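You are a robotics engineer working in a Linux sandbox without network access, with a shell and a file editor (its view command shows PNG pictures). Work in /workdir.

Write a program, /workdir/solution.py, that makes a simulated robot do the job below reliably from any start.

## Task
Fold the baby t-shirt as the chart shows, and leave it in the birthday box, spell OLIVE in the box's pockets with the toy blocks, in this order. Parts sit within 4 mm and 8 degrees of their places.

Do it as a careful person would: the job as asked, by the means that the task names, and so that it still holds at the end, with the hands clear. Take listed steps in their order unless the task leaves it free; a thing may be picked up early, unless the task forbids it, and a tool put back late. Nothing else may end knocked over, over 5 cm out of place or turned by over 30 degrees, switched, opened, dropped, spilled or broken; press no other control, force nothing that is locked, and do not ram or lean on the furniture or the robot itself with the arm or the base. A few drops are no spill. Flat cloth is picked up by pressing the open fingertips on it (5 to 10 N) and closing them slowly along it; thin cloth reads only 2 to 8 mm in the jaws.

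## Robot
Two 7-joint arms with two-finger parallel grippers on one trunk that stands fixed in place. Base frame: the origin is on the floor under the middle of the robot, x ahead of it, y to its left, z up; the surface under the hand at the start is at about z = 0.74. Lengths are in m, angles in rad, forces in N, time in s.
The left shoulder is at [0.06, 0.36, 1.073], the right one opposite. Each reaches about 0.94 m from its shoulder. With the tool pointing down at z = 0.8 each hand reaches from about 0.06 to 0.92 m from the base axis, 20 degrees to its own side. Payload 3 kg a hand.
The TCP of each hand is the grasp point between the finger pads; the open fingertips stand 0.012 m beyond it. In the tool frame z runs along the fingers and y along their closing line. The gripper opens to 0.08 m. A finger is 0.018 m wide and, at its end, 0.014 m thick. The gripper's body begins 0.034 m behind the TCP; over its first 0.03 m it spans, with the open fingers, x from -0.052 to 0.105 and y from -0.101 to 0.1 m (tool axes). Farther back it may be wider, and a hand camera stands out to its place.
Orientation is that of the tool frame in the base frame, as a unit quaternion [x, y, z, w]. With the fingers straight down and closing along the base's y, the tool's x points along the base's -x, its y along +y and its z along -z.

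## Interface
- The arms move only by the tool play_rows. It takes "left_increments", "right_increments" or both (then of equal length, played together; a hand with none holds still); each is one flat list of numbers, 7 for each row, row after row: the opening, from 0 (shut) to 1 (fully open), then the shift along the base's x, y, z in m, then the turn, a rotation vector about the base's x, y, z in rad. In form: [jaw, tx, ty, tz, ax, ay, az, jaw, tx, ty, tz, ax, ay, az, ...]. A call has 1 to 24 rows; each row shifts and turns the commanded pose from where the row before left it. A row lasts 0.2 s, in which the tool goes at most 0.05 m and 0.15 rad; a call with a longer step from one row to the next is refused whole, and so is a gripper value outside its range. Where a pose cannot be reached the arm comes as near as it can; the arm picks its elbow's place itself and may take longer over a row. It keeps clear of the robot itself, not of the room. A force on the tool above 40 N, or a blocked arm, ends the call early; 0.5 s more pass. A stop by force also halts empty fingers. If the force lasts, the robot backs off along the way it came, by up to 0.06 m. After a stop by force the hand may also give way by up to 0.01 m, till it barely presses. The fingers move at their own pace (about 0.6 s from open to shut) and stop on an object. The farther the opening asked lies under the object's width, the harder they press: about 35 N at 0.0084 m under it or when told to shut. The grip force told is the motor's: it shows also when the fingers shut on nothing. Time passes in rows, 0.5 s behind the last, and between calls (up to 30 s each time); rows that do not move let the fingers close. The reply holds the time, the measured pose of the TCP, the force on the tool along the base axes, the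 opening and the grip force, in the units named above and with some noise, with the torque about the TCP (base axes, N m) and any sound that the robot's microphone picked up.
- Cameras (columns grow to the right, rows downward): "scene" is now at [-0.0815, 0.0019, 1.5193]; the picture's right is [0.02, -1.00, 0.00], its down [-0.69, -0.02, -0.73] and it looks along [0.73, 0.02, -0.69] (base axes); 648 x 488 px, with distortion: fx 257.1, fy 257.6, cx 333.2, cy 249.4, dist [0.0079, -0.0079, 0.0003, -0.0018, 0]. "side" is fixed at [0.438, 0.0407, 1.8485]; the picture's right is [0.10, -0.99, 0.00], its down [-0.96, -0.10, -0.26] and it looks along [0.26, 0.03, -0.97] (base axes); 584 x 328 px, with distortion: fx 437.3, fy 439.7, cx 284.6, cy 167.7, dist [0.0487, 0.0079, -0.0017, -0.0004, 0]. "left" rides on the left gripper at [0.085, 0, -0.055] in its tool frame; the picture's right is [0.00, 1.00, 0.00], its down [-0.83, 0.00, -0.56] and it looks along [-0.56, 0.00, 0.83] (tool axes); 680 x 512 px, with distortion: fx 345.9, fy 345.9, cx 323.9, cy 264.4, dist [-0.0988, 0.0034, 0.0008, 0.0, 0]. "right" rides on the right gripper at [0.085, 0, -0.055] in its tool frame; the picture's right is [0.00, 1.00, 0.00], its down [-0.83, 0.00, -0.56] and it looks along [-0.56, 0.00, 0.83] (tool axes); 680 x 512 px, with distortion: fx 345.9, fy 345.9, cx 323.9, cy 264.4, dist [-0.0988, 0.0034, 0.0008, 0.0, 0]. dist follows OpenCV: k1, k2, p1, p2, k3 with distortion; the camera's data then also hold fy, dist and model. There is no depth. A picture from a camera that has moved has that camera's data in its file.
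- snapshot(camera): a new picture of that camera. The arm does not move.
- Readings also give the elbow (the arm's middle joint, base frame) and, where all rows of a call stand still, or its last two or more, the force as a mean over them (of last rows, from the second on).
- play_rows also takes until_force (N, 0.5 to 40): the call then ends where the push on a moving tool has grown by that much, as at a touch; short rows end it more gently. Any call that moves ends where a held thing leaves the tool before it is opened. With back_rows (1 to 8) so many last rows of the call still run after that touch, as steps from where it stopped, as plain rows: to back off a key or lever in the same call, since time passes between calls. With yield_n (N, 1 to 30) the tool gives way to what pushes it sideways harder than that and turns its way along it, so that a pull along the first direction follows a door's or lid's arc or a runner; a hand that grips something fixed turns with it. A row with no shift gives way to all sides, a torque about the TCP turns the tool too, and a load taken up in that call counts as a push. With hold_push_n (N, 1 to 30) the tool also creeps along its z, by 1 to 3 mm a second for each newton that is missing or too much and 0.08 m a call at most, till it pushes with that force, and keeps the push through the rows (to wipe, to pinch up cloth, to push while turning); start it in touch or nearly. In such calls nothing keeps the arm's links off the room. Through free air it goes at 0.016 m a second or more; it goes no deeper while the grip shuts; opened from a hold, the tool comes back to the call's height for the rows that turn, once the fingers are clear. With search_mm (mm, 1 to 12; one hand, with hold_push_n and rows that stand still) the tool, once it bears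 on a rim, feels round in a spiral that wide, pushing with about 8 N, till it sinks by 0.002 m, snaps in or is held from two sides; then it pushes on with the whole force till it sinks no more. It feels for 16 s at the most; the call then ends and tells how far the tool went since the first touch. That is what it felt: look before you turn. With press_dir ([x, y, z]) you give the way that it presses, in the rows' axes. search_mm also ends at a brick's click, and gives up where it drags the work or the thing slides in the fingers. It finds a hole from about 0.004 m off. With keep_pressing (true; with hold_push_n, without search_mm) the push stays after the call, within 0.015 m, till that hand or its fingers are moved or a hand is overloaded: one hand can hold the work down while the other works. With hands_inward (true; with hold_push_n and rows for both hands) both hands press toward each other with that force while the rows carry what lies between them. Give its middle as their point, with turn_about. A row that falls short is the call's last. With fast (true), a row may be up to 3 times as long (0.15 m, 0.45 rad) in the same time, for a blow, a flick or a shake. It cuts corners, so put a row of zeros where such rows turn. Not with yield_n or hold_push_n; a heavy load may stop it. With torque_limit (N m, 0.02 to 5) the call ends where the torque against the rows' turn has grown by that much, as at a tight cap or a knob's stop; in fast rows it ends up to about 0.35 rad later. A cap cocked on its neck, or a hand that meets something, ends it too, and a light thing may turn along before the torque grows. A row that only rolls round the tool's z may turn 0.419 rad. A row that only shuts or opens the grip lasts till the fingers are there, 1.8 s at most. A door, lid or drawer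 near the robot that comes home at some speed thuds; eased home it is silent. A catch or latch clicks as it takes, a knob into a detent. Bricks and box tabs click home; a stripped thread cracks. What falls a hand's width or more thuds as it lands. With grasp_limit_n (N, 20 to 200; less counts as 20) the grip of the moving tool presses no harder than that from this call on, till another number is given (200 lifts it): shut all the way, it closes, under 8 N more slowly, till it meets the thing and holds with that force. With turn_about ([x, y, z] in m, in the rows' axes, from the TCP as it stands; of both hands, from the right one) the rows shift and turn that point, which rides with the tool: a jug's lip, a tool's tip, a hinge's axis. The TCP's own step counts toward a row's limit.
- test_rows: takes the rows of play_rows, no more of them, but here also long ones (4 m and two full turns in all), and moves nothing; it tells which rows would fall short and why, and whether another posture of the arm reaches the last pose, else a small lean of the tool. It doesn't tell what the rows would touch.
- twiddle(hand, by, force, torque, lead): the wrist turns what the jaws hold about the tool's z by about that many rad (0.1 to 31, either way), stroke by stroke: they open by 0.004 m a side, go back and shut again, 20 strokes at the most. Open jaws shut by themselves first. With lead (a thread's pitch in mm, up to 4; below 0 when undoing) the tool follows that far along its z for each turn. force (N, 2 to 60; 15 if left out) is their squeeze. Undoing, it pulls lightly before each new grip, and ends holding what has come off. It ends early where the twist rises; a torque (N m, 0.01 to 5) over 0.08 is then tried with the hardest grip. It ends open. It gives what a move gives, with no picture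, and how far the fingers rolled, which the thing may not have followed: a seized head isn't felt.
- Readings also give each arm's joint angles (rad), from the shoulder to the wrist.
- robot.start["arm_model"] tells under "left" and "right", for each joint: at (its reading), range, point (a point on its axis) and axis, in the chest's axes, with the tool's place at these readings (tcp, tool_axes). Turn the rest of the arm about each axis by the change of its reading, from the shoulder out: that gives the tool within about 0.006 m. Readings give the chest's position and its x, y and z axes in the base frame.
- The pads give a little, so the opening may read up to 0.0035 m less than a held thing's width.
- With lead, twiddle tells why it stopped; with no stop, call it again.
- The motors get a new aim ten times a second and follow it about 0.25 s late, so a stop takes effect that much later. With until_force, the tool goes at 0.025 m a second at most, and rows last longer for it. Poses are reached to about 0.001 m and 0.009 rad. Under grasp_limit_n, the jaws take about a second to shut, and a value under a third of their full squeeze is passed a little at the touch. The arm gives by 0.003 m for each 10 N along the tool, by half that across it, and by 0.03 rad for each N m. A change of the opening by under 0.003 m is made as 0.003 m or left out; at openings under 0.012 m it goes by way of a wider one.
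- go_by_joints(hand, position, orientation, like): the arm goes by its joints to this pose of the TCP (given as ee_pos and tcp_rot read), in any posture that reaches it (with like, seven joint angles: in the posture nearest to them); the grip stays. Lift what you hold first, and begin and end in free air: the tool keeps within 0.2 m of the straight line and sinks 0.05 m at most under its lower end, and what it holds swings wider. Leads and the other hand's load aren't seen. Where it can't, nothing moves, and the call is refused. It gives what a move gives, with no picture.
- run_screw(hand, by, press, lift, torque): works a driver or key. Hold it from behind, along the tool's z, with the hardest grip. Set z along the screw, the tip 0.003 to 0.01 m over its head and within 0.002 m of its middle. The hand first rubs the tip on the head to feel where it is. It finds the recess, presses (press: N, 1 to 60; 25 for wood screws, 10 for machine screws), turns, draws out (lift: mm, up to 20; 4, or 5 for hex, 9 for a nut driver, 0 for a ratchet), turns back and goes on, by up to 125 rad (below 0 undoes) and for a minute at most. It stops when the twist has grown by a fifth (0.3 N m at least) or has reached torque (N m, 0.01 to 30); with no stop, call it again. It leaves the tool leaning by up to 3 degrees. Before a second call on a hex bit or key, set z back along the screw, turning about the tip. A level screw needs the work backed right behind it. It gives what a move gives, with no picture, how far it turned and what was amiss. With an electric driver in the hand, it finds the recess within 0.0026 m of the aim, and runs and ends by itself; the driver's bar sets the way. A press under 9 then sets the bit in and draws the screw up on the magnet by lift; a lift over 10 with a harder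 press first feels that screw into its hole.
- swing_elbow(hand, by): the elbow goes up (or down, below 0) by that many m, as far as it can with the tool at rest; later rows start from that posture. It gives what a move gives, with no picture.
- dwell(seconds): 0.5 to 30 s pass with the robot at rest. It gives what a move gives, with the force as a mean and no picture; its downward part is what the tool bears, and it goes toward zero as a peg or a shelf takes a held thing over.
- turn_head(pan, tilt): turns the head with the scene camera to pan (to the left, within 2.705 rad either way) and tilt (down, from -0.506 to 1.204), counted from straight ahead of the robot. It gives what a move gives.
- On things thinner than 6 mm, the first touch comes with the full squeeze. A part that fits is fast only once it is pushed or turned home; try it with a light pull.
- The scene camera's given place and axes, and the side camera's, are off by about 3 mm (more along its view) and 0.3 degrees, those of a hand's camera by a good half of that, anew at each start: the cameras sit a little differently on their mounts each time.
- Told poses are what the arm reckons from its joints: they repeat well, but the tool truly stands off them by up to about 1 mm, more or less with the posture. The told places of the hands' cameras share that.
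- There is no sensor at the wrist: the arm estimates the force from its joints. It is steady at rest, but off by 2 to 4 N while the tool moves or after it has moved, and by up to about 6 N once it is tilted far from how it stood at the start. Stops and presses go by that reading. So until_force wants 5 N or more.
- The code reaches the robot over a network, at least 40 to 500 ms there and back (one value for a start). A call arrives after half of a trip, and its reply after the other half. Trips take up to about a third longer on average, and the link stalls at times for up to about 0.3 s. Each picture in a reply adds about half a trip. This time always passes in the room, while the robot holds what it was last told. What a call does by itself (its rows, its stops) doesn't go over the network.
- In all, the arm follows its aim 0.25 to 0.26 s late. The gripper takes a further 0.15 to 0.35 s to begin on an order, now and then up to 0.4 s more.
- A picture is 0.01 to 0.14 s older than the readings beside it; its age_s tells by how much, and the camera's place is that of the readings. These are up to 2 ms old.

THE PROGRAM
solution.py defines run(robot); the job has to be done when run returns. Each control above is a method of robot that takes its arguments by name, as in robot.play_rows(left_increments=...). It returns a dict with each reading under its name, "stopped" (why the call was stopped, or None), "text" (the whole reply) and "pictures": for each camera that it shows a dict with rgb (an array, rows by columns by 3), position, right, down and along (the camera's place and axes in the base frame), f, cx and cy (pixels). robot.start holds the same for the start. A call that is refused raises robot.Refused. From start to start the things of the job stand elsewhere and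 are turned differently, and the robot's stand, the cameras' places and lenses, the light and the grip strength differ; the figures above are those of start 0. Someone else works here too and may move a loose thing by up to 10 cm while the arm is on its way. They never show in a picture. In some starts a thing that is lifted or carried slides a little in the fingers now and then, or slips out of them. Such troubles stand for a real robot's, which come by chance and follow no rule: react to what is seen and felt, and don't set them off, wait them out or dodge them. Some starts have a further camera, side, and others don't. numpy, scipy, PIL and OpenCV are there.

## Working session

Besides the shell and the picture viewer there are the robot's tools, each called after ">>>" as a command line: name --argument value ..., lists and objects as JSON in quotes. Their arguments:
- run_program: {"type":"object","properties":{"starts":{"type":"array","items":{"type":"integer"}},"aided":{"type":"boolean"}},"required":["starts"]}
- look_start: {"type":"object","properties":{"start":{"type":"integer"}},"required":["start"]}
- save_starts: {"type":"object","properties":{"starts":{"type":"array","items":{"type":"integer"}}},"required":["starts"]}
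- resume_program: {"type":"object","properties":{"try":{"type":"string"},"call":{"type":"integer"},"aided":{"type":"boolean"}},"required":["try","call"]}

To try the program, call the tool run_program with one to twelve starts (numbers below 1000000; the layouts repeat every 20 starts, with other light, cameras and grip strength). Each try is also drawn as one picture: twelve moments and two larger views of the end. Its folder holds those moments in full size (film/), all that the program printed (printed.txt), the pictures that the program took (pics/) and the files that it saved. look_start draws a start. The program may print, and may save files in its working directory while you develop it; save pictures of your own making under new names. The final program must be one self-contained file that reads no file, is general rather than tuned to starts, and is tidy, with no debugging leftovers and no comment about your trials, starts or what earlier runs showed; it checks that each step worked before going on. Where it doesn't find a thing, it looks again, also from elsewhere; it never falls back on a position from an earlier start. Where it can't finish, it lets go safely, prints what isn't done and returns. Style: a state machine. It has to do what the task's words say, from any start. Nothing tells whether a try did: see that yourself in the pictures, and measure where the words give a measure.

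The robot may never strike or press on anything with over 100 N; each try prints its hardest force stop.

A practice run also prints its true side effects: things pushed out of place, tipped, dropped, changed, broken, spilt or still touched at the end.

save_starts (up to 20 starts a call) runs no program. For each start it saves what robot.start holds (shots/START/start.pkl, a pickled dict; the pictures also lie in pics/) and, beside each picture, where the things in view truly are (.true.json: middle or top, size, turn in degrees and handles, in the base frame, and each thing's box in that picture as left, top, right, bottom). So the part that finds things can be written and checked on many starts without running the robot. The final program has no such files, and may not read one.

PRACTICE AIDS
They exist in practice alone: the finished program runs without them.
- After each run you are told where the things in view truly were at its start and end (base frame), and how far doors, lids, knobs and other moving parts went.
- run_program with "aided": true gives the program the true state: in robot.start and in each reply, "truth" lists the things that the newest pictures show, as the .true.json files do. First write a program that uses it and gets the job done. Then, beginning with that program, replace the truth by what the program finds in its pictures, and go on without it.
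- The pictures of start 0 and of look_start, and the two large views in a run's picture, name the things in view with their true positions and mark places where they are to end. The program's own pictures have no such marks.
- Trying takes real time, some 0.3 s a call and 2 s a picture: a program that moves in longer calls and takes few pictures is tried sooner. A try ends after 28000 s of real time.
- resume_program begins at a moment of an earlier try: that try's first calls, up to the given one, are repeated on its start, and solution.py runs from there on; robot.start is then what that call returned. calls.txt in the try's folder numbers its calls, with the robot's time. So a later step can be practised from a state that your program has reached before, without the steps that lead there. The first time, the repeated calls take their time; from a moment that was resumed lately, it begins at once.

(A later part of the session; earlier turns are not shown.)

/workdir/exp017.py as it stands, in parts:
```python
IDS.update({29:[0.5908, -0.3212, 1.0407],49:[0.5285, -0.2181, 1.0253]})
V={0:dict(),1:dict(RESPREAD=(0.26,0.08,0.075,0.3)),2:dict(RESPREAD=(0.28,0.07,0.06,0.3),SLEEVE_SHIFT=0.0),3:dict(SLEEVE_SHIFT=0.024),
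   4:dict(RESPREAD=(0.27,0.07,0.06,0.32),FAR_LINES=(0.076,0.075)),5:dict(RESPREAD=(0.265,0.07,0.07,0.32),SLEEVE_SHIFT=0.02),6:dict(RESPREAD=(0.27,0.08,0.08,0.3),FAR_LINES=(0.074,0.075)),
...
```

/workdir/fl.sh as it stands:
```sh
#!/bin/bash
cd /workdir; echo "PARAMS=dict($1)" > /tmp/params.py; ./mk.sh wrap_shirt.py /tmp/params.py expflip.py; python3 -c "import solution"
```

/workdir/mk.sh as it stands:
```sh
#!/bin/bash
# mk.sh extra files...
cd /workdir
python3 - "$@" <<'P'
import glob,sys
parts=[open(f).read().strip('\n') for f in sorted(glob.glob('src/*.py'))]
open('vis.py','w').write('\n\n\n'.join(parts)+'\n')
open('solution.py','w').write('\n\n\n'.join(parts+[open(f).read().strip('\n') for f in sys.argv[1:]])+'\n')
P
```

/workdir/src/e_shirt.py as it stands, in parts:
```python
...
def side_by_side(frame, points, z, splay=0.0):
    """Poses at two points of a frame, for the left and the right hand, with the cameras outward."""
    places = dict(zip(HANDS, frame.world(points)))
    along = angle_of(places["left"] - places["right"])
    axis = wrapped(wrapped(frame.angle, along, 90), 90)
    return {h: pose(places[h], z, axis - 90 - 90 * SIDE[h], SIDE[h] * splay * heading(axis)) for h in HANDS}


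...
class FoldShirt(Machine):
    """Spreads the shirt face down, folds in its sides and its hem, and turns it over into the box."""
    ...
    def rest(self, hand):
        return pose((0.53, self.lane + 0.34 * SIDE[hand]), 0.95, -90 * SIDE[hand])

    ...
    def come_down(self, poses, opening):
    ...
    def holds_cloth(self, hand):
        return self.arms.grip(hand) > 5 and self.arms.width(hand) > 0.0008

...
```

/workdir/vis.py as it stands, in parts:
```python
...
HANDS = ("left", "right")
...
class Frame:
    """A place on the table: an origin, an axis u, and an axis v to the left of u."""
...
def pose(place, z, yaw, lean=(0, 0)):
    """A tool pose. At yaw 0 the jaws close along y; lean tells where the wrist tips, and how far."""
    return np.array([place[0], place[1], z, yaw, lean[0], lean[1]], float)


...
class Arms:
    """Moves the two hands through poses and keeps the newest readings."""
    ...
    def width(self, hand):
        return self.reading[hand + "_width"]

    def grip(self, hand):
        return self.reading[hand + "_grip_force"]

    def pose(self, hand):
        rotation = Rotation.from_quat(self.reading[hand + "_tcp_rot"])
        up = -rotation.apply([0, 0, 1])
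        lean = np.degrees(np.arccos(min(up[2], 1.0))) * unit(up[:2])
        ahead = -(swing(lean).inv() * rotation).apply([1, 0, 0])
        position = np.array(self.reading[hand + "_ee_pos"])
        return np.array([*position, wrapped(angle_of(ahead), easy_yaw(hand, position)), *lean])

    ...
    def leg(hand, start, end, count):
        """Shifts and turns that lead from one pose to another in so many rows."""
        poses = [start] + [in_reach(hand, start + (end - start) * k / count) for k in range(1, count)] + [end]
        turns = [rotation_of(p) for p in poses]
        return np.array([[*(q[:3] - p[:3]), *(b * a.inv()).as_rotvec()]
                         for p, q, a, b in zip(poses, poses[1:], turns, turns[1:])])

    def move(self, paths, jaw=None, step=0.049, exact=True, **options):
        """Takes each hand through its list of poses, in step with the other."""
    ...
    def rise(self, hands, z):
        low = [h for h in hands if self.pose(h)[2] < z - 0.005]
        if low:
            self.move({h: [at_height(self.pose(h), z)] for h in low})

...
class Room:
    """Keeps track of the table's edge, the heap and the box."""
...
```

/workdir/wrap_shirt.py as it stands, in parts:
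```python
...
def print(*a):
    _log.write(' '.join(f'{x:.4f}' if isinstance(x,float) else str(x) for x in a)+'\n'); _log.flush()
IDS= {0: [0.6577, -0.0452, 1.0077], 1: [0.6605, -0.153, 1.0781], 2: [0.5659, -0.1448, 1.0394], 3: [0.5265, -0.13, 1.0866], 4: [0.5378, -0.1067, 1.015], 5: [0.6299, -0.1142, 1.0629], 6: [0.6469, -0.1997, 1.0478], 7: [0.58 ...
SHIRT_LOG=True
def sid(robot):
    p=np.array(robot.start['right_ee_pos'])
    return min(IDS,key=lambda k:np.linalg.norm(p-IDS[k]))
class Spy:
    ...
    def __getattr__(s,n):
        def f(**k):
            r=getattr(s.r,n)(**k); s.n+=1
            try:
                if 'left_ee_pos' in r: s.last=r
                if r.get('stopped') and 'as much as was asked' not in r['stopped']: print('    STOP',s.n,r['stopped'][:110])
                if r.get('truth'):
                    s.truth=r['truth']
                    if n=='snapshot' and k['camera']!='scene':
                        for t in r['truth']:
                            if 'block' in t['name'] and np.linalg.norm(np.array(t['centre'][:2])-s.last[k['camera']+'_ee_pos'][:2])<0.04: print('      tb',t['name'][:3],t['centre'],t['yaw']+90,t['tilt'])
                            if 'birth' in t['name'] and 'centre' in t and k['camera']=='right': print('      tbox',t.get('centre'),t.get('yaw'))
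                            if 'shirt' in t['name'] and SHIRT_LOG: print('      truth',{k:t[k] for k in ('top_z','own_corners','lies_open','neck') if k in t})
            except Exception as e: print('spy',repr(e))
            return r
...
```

```bash
cd /workdir; python3 - <<'E'
s=open('src/e_shirt.py').read()
s=s.replace("return self.arms.grip(hand) > 5 and self.arms.width(hand) > 0.0008","return self.arms.width(hand) > 0.0008")
open('src/e_shirt.py','w').write(s)
s=open('wrap_shirt.py').read()
s=s.replace("SHIRT_LOG=True","IDS.update({29:[0.5908, -0.3212, 1.0407],49:[0.5285, -0.2181, 1.0253]})\nSHIRT_LOG=True")
s=s.replace("if 'shirt' in t['name'] and SHIRT_LOG: print('      truth',{k:t[k] for k in ('top_z','own_corners','lies_open','neck') if k in t})",
"if 'shirt' in t['name'] and SHIRT_LOG and str(t)!=getattr(s,'__dict__').get('seen'): s.seen=str(t); print('      truth',{k:t[k] for k in ('top_z','own_corners','lies_open','neck','size') if k in t})")
open('wrap_shirt.py','w').write(s)
E
cat > exp023.py <<'E'
A=dict(RESPREAD=(0.27,0.07,0.06,0.305)); B=dict(RESPREAD=(0.27,0.05,0.04,0.305))
V={0:{},1:{},2:{},3:{},4:A,5:A,6:B,8:B,10:{},9:{},29:{},49:B}
def postures(arms,job):
    for x,y,ang,splay in ((0.7,-0.074,22,8),(0.7,-0.074,35,8),(0.7,-0.074,10,8),(0.7,-0.05,0,8),(0.73,-0.074,22,8),(0.7,-0.074,22,14),(0.7,-0.11,35,10),(0.7,-0.11,45,8),(0.7,-0.05,22,8)):
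        fr=Frame((x,y),ang); g=np.array([[-0.161,0.052],[-0.161,-0.052]]); P=side_by_side(fr,g,0.76,splay)
        try:
            arms.rise(HANDS,0.86); arms.move({h:[job.rest(h)] for h in HANDS},jaw=0.3)
            job.come_down(P,0.3)
            print('posture',x,y,ang,splay,{h:((arms.pose(h)-P[h])[:3]*1000).round() for h in HANDS},arms.reading['left_elbow'],arms.reading['right_elbow'])
            path=[P,side_by_side(fr,g-(0.07,0),0.768,splay),side_by_side(fr,g+(0.08,0),0.88,splay),side_by_side(fr,g+(0.23,0),0.772,splay)]
            rows={}
            for h in HANDS:
                ps=[arms.pose(h)]+[q[h] for q in path]
                rows[h+'_increments']=[float(v) for a,b in zip(ps,ps[1:]) for r in arms.leg(h,a,b,3) for v in (0.0,*r)]
            print('    ',arms.robot.test_rows(**rows)['text'][:600])
        except Exception as e: print('posture',x,y,ang,repr(e))
def run(robot):
    k=sid(robot); t0=time.time(); print('exp',k,V[k])
    for n,v in V[k].items(): setattr(FoldShirt,n,v)
    try:
        arms=Arms(Spy(robot)); room=Room(arms); job=FoldShirt(arms,room)
        if k==9: postures(arms,job)
        else: job.run(job.open_heap)
    except Exception: print(traceback.format_exc())
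    print('real',time.time()-t0)
E
./mk.sh wrap_shirt.py exp023.py; python3 fake4.py "[0]"; cut -c1-200 log.txt | head -50; python3 fake4.py "[9]"; cut -c1-200 log.txt | head -8
```

```text
exp 0 {}
0 s: open_heap
    pinch {'left': (array([  0.693 ,   0.1558,   0.7565, -90.    ,  -0.    ,  10.    ]), 0.003, 30), 'right': (array([  0.74  ,   0.0038,   0.7565,  90.    ,   0.    , -10.    ]), 0.003, 30)}
15 s: spread
    flat [0.6191 0.2237] 100.1099 0.8356 far [0.1557 0.1952 0.1727 0.1201 0.1077 0.0952]
    hem 0.2140 0.8356
    pinch {'left': (array([  0.8288,   0.1743,   0.7565, -90.    ,  -0.    ,  10.    ]), 0.003, 30), 'right': (array([ 0.7505, -0.0904,  0.7565, 90.    , -0.    , -0.    ]), 0.003, 30)}
28 s: spread
    flat [0.6197 0.2236] 100.0558 1.0000 far [0.1561 0.1947 0.1722 0.1292 0.127  0.1249]
    hem 0.2480 1.0000
    side [0.1867 0.1168] [0.07  0.063]
    pinch {'left': (array([  0.8209,   0.1578,   0.7565, -79.9442,   0.    ,  -0.    ]), 0.003, 30), 'right': (array([  0.7909,  -0.073 ,   0.7565, 100.0558,   0.    ,  -0.    ]), 0.003, 30)}
39 s: draw_in
    flat [0.6188 0.2238] 100.3465 0.9436 far [0.0758 0.0752 0.0746 0.074  0.0732 0.0725]
47 s: draw_in
    flat [0.7274 0.2241] 92.1597 1.0000 far [0.0753 0.0749 0.0744 0.074  0.0734 0.0729]
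    side [0.1861 0.1171] [0.0781 0.068 ]
    pinch {'left': (array([  0.5452,   0.1172,   0.7565, -87.8403,  -0.    ,  -0.    ]), 0.003, 30), 'right': (array([ 0.6225, -0.1021,  0.7565, 92.1597, -0.    , -0.    ]), 0.003, 30)}
57 s: turn_strip
    band [0.7339 0.0519] 92.1597 length 0.3400 widths [0.15 0.15 0.15 0.15 0.15 0.15 0.15]
66 s: turn_strip
    band [0.6958 0.0429] 22.0000 length 0.3400 widths [0.15 0.15 0.15 0.15 0.15 0.15 0.15]
    pinch {'left': (array([  0.5292,   0.0317,   0.758 , -68.    ,  -2.9969,   7.4175]), 0.003, 30), 'right': (array([  0.5682,  -0.0648,   0.758 , 112.    ,   2.9969,  -7.4175]), 0.003, 30)}
82 s: turn_packet
    band [0.7053 0.0467] 22.0000 length 0.1800 widths [0.15 0.15 0.15 0.15 0.15 0.15 0.15]
94 s: turn_packet
    band [0.6401 0.0038] 180.0000 length 0.1800 widths [0.15 0.15 0.15 0.15 0.15 0.15 0.15]
    box (array([ 0.841, -0.3  ]), 0.0)
    pinch {'left': (array([  0.717 ,   0.0558,   0.762 , -90.    ,   0.    ,  10.    ]), 0.003, 30), 'right': (array([  0.717 ,  -0.0482,   0.762 ,  90.    ,   0.    , -10.    ]), 0.003, 30)}
    laid {'left': (array([  0.612,  -0.217,   0.768, -90.   , -15.   ,  10.   ]), 0.003, 30), 'right': (array([  0.612,  -0.321,   0.768,  90.   , -15.   , -10.   ]), 0.003, 30)}
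114 s: check
    box (array([ 0.841, -0.3  ]), 0.0)
    final [ 0.6899 -0.269 ] 0.0000 length 0.1800 widths [0.15 0.15 0.15 0.15 0.15 0.15 0.15] 0.1500
real 0.6808
exp 9 {}
posture 0.7000 -0.0740 22 8 {'left': array([-0., -0.,  0.]), 'right': array([-0.,  0.,  0.])} [0.154, 0.3328, 1.3851] [0.056, -0.349, 1.3993]
posture 0.7000 -0.0740 22 AttributeError("'Fake' object has no attribute 'test_rows'")
posture 0.7000 -0.0740 35 8 {'left': array([0., 0., 0.]), 'right': array([-0.,  0.,  0.])} [0.154, 0.3328, 1.3851] [0.056, -0.349, 1.3993]
posture 0.7000 -0.0740 35 AttributeError("'Fake' object has no attribute 'test_rows'")
posture 0.7000 -0.0740 10 8 {'left': array([-0.,  0.,  0.]), 'right': array([ 0., -0.,  0.])} [0.154, 0.3328, 1.3851] [0.056, -0.349, 1.3993]
posture 0.7000 -0.0740 10 AttributeError("'Fake' object has no attribute 'test_rows'")
posture 0.7000 -0.0500 0 8 {'left': array([0., 0., 0.]), 'right': array([0., 0., 0.])} [0.154, 0.3328, 1.3851] [0.056, -0.349, 1.3993]
```

>>> run_program --starts '[0,1,2,3,4,5,6,8,10,9,29,49]' --aided true

```text
start 0: the program ran to its end; ended at 371 s after 142 calls; force stops 0; side effects: wj tee is still touched; picture: runs/023_start0/film.png
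truly, at the start (base frame, m): birthday box top [0.69, -0.3, 0.744], turned -90.0 degrees; baby t-shirt middle [0.769, 0.098, 0.761], its own corners (two of the hem, then the upper outer ends) [[0.739, 0.003, 0.742], [0.78, 0.033, 0.762], [0.884, 0.055, 0.743], [0.702, 0.172, 0.741]], the middle of its top edge [0.86, 0.1, 0.748], 27% lying open; red toy block middle [0.803, 0.412, 0.756], turned -82.0 degrees; orange toy block middle [0.664, 0.36, 0.756], turned -122.0 degrees; green toy block middle [0.767, 0.355, 0.756], turned -94.0 degrees; blue toy block middle [0.732, 0.478, 0.756], turned -71.0 degrees; purple toy block middle [0.638, 0.447, 0.756], turned -115.0 degrees; birthday box middle [0.725, -0.3, 0.757], turned -90.0 degrees; folding chart middle [1.048, -0.005, 0.873], turned -86.0 degrees
truly, at the end (base frame, m): birthday box top [0.69, -0.3, 0.744], turned -90.0 degrees; baby t-shirt middle [0.702, 0.04, 0.766], its own corners (two of the hem, then the upper outer ends) [[0.772, 0.019, 0.786], [0.723, 0.073, 0.785], [0.734, 0.035, 0.754], [0.699, 0.047, 0.764]], the middle of its top edge [0.781, 0.091, 0.764], 21% lying open; red toy block middle [0.803, 0.412, 0.756], turned -82.0 degrees; orange toy block middle [0.664, 0.36, 0.756], turned -122.0 degrees; green toy block middle [0.767, 0.355, 0.756], turned -94.0 degrees; blue toy block middle [0.732, 0.478, 0.756], turned -71.0 degrees; purple toy block middle [0.638, 0.447, 0.756], turned -115.0 degrees; folding chart middle [1.048, -0.005, 0.873], turned -86.0 degrees; birthday box middle [0.725, -0.3, 0.757], turned -90.0 degrees

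start 1: the program ran to its end; ended at 371 s after 137 calls; force stops 0; side effects: none; picture: runs/023_start1/film.png
truly, at the start (base frame, m): birthday box top [0.69, -0.3, 0.744], turned -90.0 degrees; baby t-shirt middle [0.769, 0.097, 0.761], its own corners (two of the hem, then the upper outer ends) [[0.739, 0.002, 0.742], [0.781, 0.033, 0.762], [0.884, 0.055, 0.743], [0.702, 0.171, 0.741]], the middle of its top edge [0.86, 0.099, 0.748], 27% lying open; red toy block middle [0.809, 0.44, 0.756], turned -116.0 degrees; orange toy block middle [0.739, 0.314, 0.756], turned -159.0 degrees; green toy block middle [0.874, 0.474, 0.756], turned -92.0 degrees; blue toy block middle [0.812, 0.368, 0.756], turned -36.0 degrees; purple toy block middle [0.615, 0.444, 0.756], turned -104.0 degrees; birthday box middle [0.725, -0.3, 0.757], turned -90.0 degrees
truly, at the end (base frame, m): birthday box top [0.69, -0.3, 0.744], turned -90.0 degrees; baby t-shirt middle [0.719, 0.06, 0.753], its own corners (two of the hem, then the upper outer ends) [[0.763, -0.097, 0.751], [0.639, -0.062, 0.742], [0.748, 0.136, 0.75], [0.727, 0.089, 0.76]], the middle of its top edge [0.761, 0.172, 0.771], 39% lying open; red toy block middle [0.809, 0.44, 0.756], turned -116.0 degrees; orange toy block middle [0.739, 0.314, 0.756], turned -159.0 degrees; green toy block middle [0.874, 0.474, 0.756], turned -92.0 degrees; blue toy block middle [0.812, 0.368, 0.756], turned -36.0 degrees; purple toy block middle [0.615, 0.444, 0.756], turned -104.0 degrees; birthday box middle [0.725, -0.3, 0.757], turned -90.0 degrees; folding chart middle [1.025, 0.121, 0.873], turned -94.0 degrees

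start 2: the program ran to its end; ended at 283 s after 112 calls; force stops 0; side effects: none; picture: runs/023_start2/film.png
truly, at the start (base frame, m): birthday box top [0.69, -0.3, 0.744], turned -90.0 degrees; baby t-shirt middle [0.769, 0.097, 0.761], its own corners (two of the hem, then the upper outer ends) [[0.739, 0.002, 0.742], [0.781, 0.033, 0.762], [0.884, 0.055, 0.743], [0.702, 0.171, 0.741]], the middle of its top edge [0.86, 0.099, 0.748], 27% lying open; red toy block middle [0.852, 0.311, 0.756], turned -55.0 degrees; orange toy block middle [0.735, 0.345, 0.756], turned -96.0 degrees; green toy block middle [0.903, 0.421, 0.756], turned -66.0 degrees; blue toy block middle [0.823, 0.408, 0.756], turned -44.0 degrees; purple toy block middle [0.628, 0.421, 0.756], turned -77.0 degrees; birthday box middle [0.725, -0.3, 0.757], turned -90.0 degrees
truly, at the end (base frame, m): birthday box top [0.69, -0.3, 0.744], turned -90.0 degrees; baby t-shirt middle [0.672, -0.275, 0.762], its own corners (two of the hem, then the upper outer ends) [[0.727, -0.219, 0.753], [0.713, -0.34, 0.751], [0.681, -0.246, 0.762], [0.677, -0.304, 0.766]], the middle of its top edge [0.762, -0.278, 0.745], 25% lying open; red toy block middle [0.852, 0.311, 0.756], turned -55.0 degrees; orange toy block middle [0.735, 0.345, 0.756], turned -96.0 degrees; green toy block middle [0.903, 0.421, 0.756], turned -66.0 degrees; blue toy block middle [0.823, 0.408, 0.756], turned -44.0 degrees; purple toy block middle [0.628, 0.421, 0.756], turned -77.0 degrees; birthday box middle [0.725, -0.3, 0.757], turned -90.0 degrees

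start 3: the program ran to its end; ended at 321 s after 110 calls; force stops 0; side effects: none; picture: runs/023_start3/film.png
truly, at the start (base frame, m): birthday box top [0.69, -0.3, 0.744], turned -90.0 degrees; baby t-shirt middle [0.769, 0.097, 0.761], its own corners (two of the hem, then the upper outer ends) [[0.739, 0.002, 0.742], [0.781, 0.033, 0.762], [0.884, 0.055, 0.743], [0.702, 0.171, 0.741]], the middle of its top edge [0.86, 0.099, 0.748], 27% lying open; red toy block middle [0.702, 0.294, 0.756], turned -90.0 degrees; orange toy block middle [0.568, 0.457, 0.756], turned -143.0 degrees; green toy block middle [0.865, 0.318, 0.756], turned -85.0 degrees; blue toy block middle [0.753, 0.294, 0.756], turned -72.0 degrees; purple toy block middle [0.754, 0.365, 0.756], turned -99.0 degrees
truly, at the end (base frame, m): birthday box top [0.69, -0.3, 0.744], turned -90.0 degrees; baby t-shirt middle [0.66, 0.066, 0.745], its own corners (two of the hem, then the upper outer ends) [[0.715, -0.072, 0.742], [0.62, -0.061, 0.742], [0.498, 0.032, 0.7], [0.828, 0.193, 0.749]], the middle of its top edge [0.619, 0.188, 0.742], 76% lying open; red toy block middle [0.702, 0.294, 0.756], turned -90.0 degrees; orange toy block middle [0.568, 0.457, 0.756], turned -143.0 degrees; green toy block middle [0.865, 0.318, 0.756], turned -85.0 degrees; blue toy block middle [0.753, 0.294, 0.756], turned -72.0 degrees; purple toy block middle [0.754, 0.365, 0.756], turned -99.0 degrees; birthday box middle [0.725, -0.3, 0.757], turned -90.0 degrees

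start 4: the program ran to its end; ended at 264 s after 82 calls; force stops 0; side effects: none; picture: runs/023_start4/film.png
truly, at the start (base frame, m): birthday box top [0.69, -0.3, 0.744], turned -90.0 degrees; baby t-shirt middle [0.769, 0.097, 0.761], its own corners (two of the hem, then the upper outer ends) [[0.739, 0.002, 0.742], [0.781, 0.033, 0.762], [0.884, 0.055, 0.743], [0.702, 0.171, 0.741]], the middle of its top edge [0.86, 0.099, 0.748], 27% lying open; red toy block middle [0.719, 0.331, 0.756], turned -79.0 degrees; orange toy block middle [0.581, 0.294, 0.756], turned -93.0 degrees; green toy block middle [0.908, 0.329, 0.756], turned -85.0 degrees; blue toy block middle [0.604, 0.453, 0.756], turned -32.0 degrees; purple toy block middle [0.747, 0.459, 0.756], turned -68.0 degrees; birthday box middle [0.725, -0.3, 0.757], turned -90.0 degrees
truly, at the end (base frame, m): birthday box top [0.687, -0.299, 0.744], turned -90.0 degrees; baby t-shirt middle [0.671, -0.269, 0.757], its own corners (two of the hem, then the upper outer ends) [[0.727, -0.243, 0.748], [0.738, -0.308, 0.747], [0.69, -0.228, 0.759], [0.704, -0.312, 0.758]], the middle of its top edge [0.767, -0.257, 0.746], 29% lying open; red toy block middle [0.719, 0.331, 0.756], turned -79.0 degrees; orange toy block middle [0.581, 0.294, 0.756], turned -93.0 degrees; green toy block middle [0.908, 0.329, 0.756], turned -85.0 degrees; blue toy block middle [0.604, 0.453, 0.756], turned -32.0 degrees; purple toy block middle [0.747, 0.459, 0.756], turned -68.0 degrees; birthday box middle [0.722, -0.299, 0.757], turned -90.0 degrees

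start 5: the program ran to its end; ended at 175 s after 71 calls; force stops 0; side effects: none; picture: runs/023_start5/film.png
truly, at the start (base frame, m): birthday box top [0.69, -0.3, 0.744], turned -90.0 degrees; baby t-shirt middle [0.769, 0.098, 0.761], its own corners (two of the hem, then the upper outer ends) [[0.739, 0.003, 0.742], [0.78, 0.033, 0.762], [0.884, 0.055, 0.743], [0.702, 0.172, 0.741]], the middle of its top edge [0.86, 0.1, 0.748], 27% lying open; red toy block middle [0.926, 0.3, 0.756], turned -120.0 degrees; orange toy block middle [0.6, 0.441, 0.756], turned -102.0 degrees; green toy block middle [0.824, 0.295, 0.756], turned -95.0 degrees; blue toy block middle [0.643, 0.323, 0.756], turned -51.0 degrees; purple toy block middle [0.757, 0.379, 0.756], turned -141.0 degrees; birthday box middle [0.725, -0.3, 0.757], turned -90.0 degrees
truly, at the end (base frame, m): birthday box top [0.69, -0.3, 0.744], turned -90.0 degrees; baby t-shirt middle [0.668, -0.27, 0.758], its own corners (two of the hem, then the upper outer ends) [[0.732, -0.253, 0.753], [0.724, -0.315, 0.748], [0.702, -0.232, 0.759], [0.703, -0.321, 0.763]], the middle of its top edge [0.759, -0.256, 0.746], 27% lying open; red toy block middle [0.926, 0.3, 0.756], turned -120.0 degrees; orange toy block middle [0.6, 0.441, 0.756], turned -102.0 degrees; green toy block middle [0.824, 0.295, 0.756], turned -95.0 degrees; blue toy block middle [0.643, 0.323, 0.756], turned -51.0 degrees; purple toy block middle [0.757, 0.379, 0.756], turned -141.0 degrees; birthday box middle [0.725, -0.3, 0.757], turned -90.0 degrees

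start 6: the program ran to its end; ended at 236 s after 78 calls; force stops 0; side effects: none; picture: runs/023_start6/film.png
truly, at the start (base frame, m): birthday box top [0.69, -0.3, 0.744], turned -90.0 degrees; baby t-shirt middle [0.769, 0.098, 0.761], its own corners (two of the hem, then the upper outer ends) [[0.739, 0.003, 0.742], [0.78, 0.033, 0.762], [0.884, 0.055, 0.743], [0.702, 0.172, 0.741]], the middle of its top edge [0.86, 0.1, 0.748], 27% lying open; red toy block middle [0.762, 0.28, 0.756], turned -82.0 degrees; orange toy block middle [0.587, 0.352, 0.756], turned -96.0 degrees; green toy block middle [0.85, 0.3, 0.756], turned -49.0 degrees; blue toy block middle [0.7, 0.328, 0.756], turned -46.0 degrees; purple toy block middle [0.751, 0.391, 0.756], turned -112.0 degrees; birthday box middle [0.725, -0.3, 0.757], turned -90.0 degrees
truly, at the end (base frame, m): birthday box top [0.69, -0.3, 0.744], turned -90.0 degrees; baby t-shirt middle [0.672, -0.264, 0.759], its own corners (two of the hem, then the upper outer ends) [[0.739, -0.235, 0.758], [0.733, -0.312, 0.751], [0.692, -0.218, 0.762], [0.707, -0.316, 0.764]], the middle of its top edge [0.755, -0.243, 0.746], 26% lying open; red toy block middle [0.762, 0.28, 0.756], turned -82.0 degrees; orange toy block middle [0.587, 0.352, 0.756], turned -96.0 degrees; green toy block middle [0.85, 0.3, 0.756], turned -49.0 degrees; blue toy block middle [0.7, 0.328, 0.756], turned -46.0 degrees; purple toy block middle [0.751, 0.391, 0.756], turned -112.0 degrees; birthday box middle [0.725, -0.3, 0.757], turned -90.0 degrees

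start 8: the program ran to its end; ended at 275 s after 102 calls; force stops 0; side effects: wj tee is still touched; picture: runs/023_start8/film.png
truly, at the start (base frame, m): birthday box top [0.69, -0.3, 0.744], turned -90.0 degrees; baby t-shirt middle [0.769, 0.097, 0.761], its own corners (two of the hem, then the upper outer ends) [[0.739, 0.002, 0.742], [0.781, 0.033, 0.762], [0.884, 0.055, 0.743], [0.702, 0.171, 0.741]], the middle of its top edge [0.86, 0.099, 0.748], 27% lying open; red toy block middle [0.715, 0.296, 0.756], turned -51.0 degrees; orange toy block middle [0.708, 0.357, 0.756], turned -93.0 degrees; green toy block middle [0.867, 0.342, 0.756], turned -102.0 degrees; blue toy block middle [0.857, 0.442, 0.756], turned -43.0 degrees; purple toy block middle [0.79, 0.461, 0.756], turned -96.0 degrees; birthday box middle [0.725, -0.3, 0.757], turned -90.0 degrees
truly, at the end (base frame, m): birthday box top [0.69, -0.3, 0.744], turned -90.0 degrees; baby t-shirt middle [0.56, -0.003, 0.716], its own corners (two of the hem, then the upper outer ends) [[0.494, -0.055, 0.599], [0.49, 0.034, 0.578], [0.602, -0.026, 0.759], [0.583, 0.037, 0.758]], the middle of its top edge [0.684, 0.023, 0.742], 30% lying open; red toy block middle [0.715, 0.296, 0.756], turned -51.0 degrees; orange toy block middle [0.708, 0.357, 0.756], turned -93.0 degrees; green toy block middle [0.867, 0.342, 0.756], turned -102.0 degrees; blue toy block middle [0.857, 0.442, 0.756], turned -43.0 degrees; purple toy block middle [0.79, 0.461, 0.756], turned -96.0 degrees; birthday box middle [0.725, -0.3, 0.757], turned -90.0 degrees

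start 10: the program ran to its end; ended at 411 s after 154 calls; force stops 0; side effects: none; picture: runs/023_start10/film.png
truly, at the start (base frame, m): birthday box top [0.69, -0.3, 0.744], turned -90.0 degrees; baby t-shirt middle [0.769, 0.098, 0.761], its own corners (two of the hem, then the upper outer ends) [[0.739, 0.003, 0.742], [0.78, 0.033, 0.762], [0.884, 0.055, 0.743], [0.702, 0.172, 0.741]], the middle of its top edge [0.86, 0.1, 0.748], 27% lying open; red toy block middle [0.785, 0.329, 0.756], turned -59.0 degrees; orange toy block middle [0.661, 0.353, 0.756], turned -101.0 degrees; green toy block middle [0.944, 0.369, 0.756], turned -50.0 degrees; blue toy block middle [0.599, 0.433, 0.756], turned -4.0 degrees; purple toy block middle [0.725, 0.413, 0.756], turned -114.0 degrees
truly, at the end (base frame, m): birthday box top [0.69, -0.3, 0.744], turned -90.0 degrees; baby t-shirt middle [0.645, -0.275, 0.764], its own corners (two of the hem, then the upper outer ends) [[0.673, -0.206, 0.746], [0.677, -0.293, 0.746], [0.628, -0.241, 0.755], [0.703, -0.31, 0.765]], the middle of its top edge [0.707, -0.236, 0.765], 21% lying open; red toy block middle [0.785, 0.329, 0.756], turned -59.0 degrees; orange toy block middle [0.661, 0.353, 0.756], turned -101.0 degrees; green toy block middle [0.944, 0.369, 0.756], turned -50.0 degrees; blue toy block middle [0.599, 0.433, 0.756], turned -4.0 degrees; purple toy block middle [0.725, 0.413, 0.756], turned -114.0 degrees; birthday box middle [0.725, -0.3, 0.757], turned -90.0 degrees

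start 9: the program ran to its end; ended at 60 s after 32 calls; force stops 0; side effects: none; picture: runs/023_start9/film.png
truly, at the start (base frame, m): birthday box top [0.69, -0.5, 0.744], turned -90.0 degrees; baby t-shirt middle [0.769, -0.103, 0.761], its own corners (two of the hem, then the upper outer ends) [[0.739, -0.198, 0.742], [0.78, -0.167, 0.762], [0.884, -0.145, 0.743], [0.702, -0.029, 0.741]], the middle of its top edge [0.86, -0.101, 0.748], 27% lying open; red toy block middle [0.75, 0.15, 0.756], turned -89.0 degrees; orange toy block middle [0.593, 0.129, 0.756], turned -155.0 degrees; green toy block middle [0.827, 0.268, 0.756], turned -83.0 degrees; blue toy block middle [0.693, 0.092, 0.756], turned -37.0 degrees; purple toy block middle [0.675, 0.244, 0.756], turned -118.0 degrees
truly, at the end (base frame, m): birthday box top [0.69, -0.5, 0.744], turned -90.0 degrees; baby t-shirt middle [0.769, -0.103, 0.761], its own corners (two of the hem, then the upper outer ends) [[0.739, -0.198, 0.742], [0.78, -0.167, 0.762], [0.884, -0.145, 0.743], [0.702, -0.029, 0.741]], the middle of its top edge [0.86, -0.101, 0.748], 27% lying open; red toy block middle [0.75, 0.15, 0.756], turned -89.0 degrees; orange toy block middle [0.593, 0.129, 0.756], turned -155.0 degrees; green toy block middle [0.827, 0.268, 0.756], turned -83.0 degrees; blue toy block middle [0.693, 0.092, 0.756], turned -37.0 degrees; purple toy block middle [0.675, 0.244, 0.756], turned -118.0 degrees; birthday box middle [0.725, -0.5, 0.757], turned -90.0 degrees; folding chart middle [1.014, -0.157, 0.873], turned -97.0 degrees

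start 29: the program ran to its end; ended at 84 s after 42 calls; force stops 0; side effects: none; picture: runs/023_start29/film.png
truly, at the start (base frame, m): birthday box top [0.69, -0.5, 0.744], turned -90.0 degrees; baby t-shirt middle [0.769, -0.103, 0.761], its own corners (two of the hem, then the upper outer ends) [[0.739, -0.198, 0.742], [0.78, -0.167, 0.762], [0.884, -0.145, 0.743], [0.702, -0.029, 0.741]], the middle of its top edge [0.86, -0.101, 0.748], 27% lying open; red toy block middle [0.75, 0.15, 0.756], turned -89.0 degrees; orange toy block middle [0.593, 0.129, 0.756], turned -155.0 degrees; green toy block middle [0.827, 0.268, 0.756], turned -83.0 degrees; blue toy block middle [0.693, 0.092, 0.756], turned -37.0 degrees; purple toy block middle [0.675, 0.244, 0.756], turned -118.0 degrees; birthday box middle [0.725, -0.5, 0.757], turned -90.0 degrees
truly, at the end (base frame, m): birthday box top [0.69, -0.5, 0.744], turned -90.0 degrees; baby t-shirt middle [0.641, -0.221, 0.745], its own corners (two of the hem, then the upper outer ends) [[0.853, -0.229, 0.755], [0.677, -0.368, 0.741], [0.512, -0.259, 0.678], [0.601, -0.153, 0.758]], the middle of its top edge [0.516, -0.194, 0.744], 58% lying open; red toy block middle [0.75, 0.15, 0.756], turned -89.0 degrees; orange toy block middle [0.593, 0.129, 0.756], turned -155.0 degrees; green toy block middle [0.827, 0.268, 0.756], turned -83.0 degrees; blue toy block middle [0.693, 0.092, 0.756], turned -37.0 degrees; purple toy block middle [0.675, 0.244, 0.756], turned -118.0 degrees; folding chart middle [1.014, -0.157, 0.873], turned -97.0 degrees

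start 49: the program ran to its end; ended at 188 s after 80 calls; force stops 0; side effects: none; picture: runs/023_start49/film.png
truly, at the start (base frame, m): birthday box top [0.69, -0.5, 0.744], turned -90.0 degrees; baby t-shirt middle [0.769, -0.103, 0.761], its own corners (two of the hem, then the upper outer ends) [[0.739, -0.198, 0.742], [0.78, -0.167, 0.762], [0.884, -0.145, 0.743], [0.702, -0.029, 0.741]], the middle of its top edge [0.86, -0.101, 0.748], 27% lying open; red toy block middle [0.75, 0.15, 0.756], turned -89.0 degrees; orange toy block middle [0.593, 0.129, 0.756], turned -155.0 degrees; green toy block middle [0.827, 0.268, 0.756], turned -83.0 degrees; blue toy block middle [0.693, 0.092, 0.756], turned -37.0 degrees; purple toy block middle [0.675, 0.244, 0.756], turned -118.0 degrees
truly, at the end (base frame, m): birthday box top [0.69, -0.5, 0.744], turned -90.0 degrees; baby t-shirt middle [0.679, -0.503, 0.762], its own corners (two of the hem, then the upper outer ends) [[0.762, -0.47, 0.749], [0.736, -0.568, 0.765], [0.694, -0.452, 0.772], [0.675, -0.547, 0.763]], the middle of its top edge [0.761, -0.495, 0.751], 23% lying open; red toy block middle [0.75, 0.15, 0.756], turned -89.0 degrees; orange toy block middle [0.593, 0.129, 0.756], turned -155.0 degrees; green toy block middle [0.827, 0.268, 0.756], turned -83.0 degrees; blue toy block middle [0.693, 0.092, 0.756], turned -37.0 degrees; purple toy block middle [0.675, 0.244, 0.756], turned -118.0 degrees; birthday box middle [0.725, -0.5, 0.757], turned -90.0 degrees
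```

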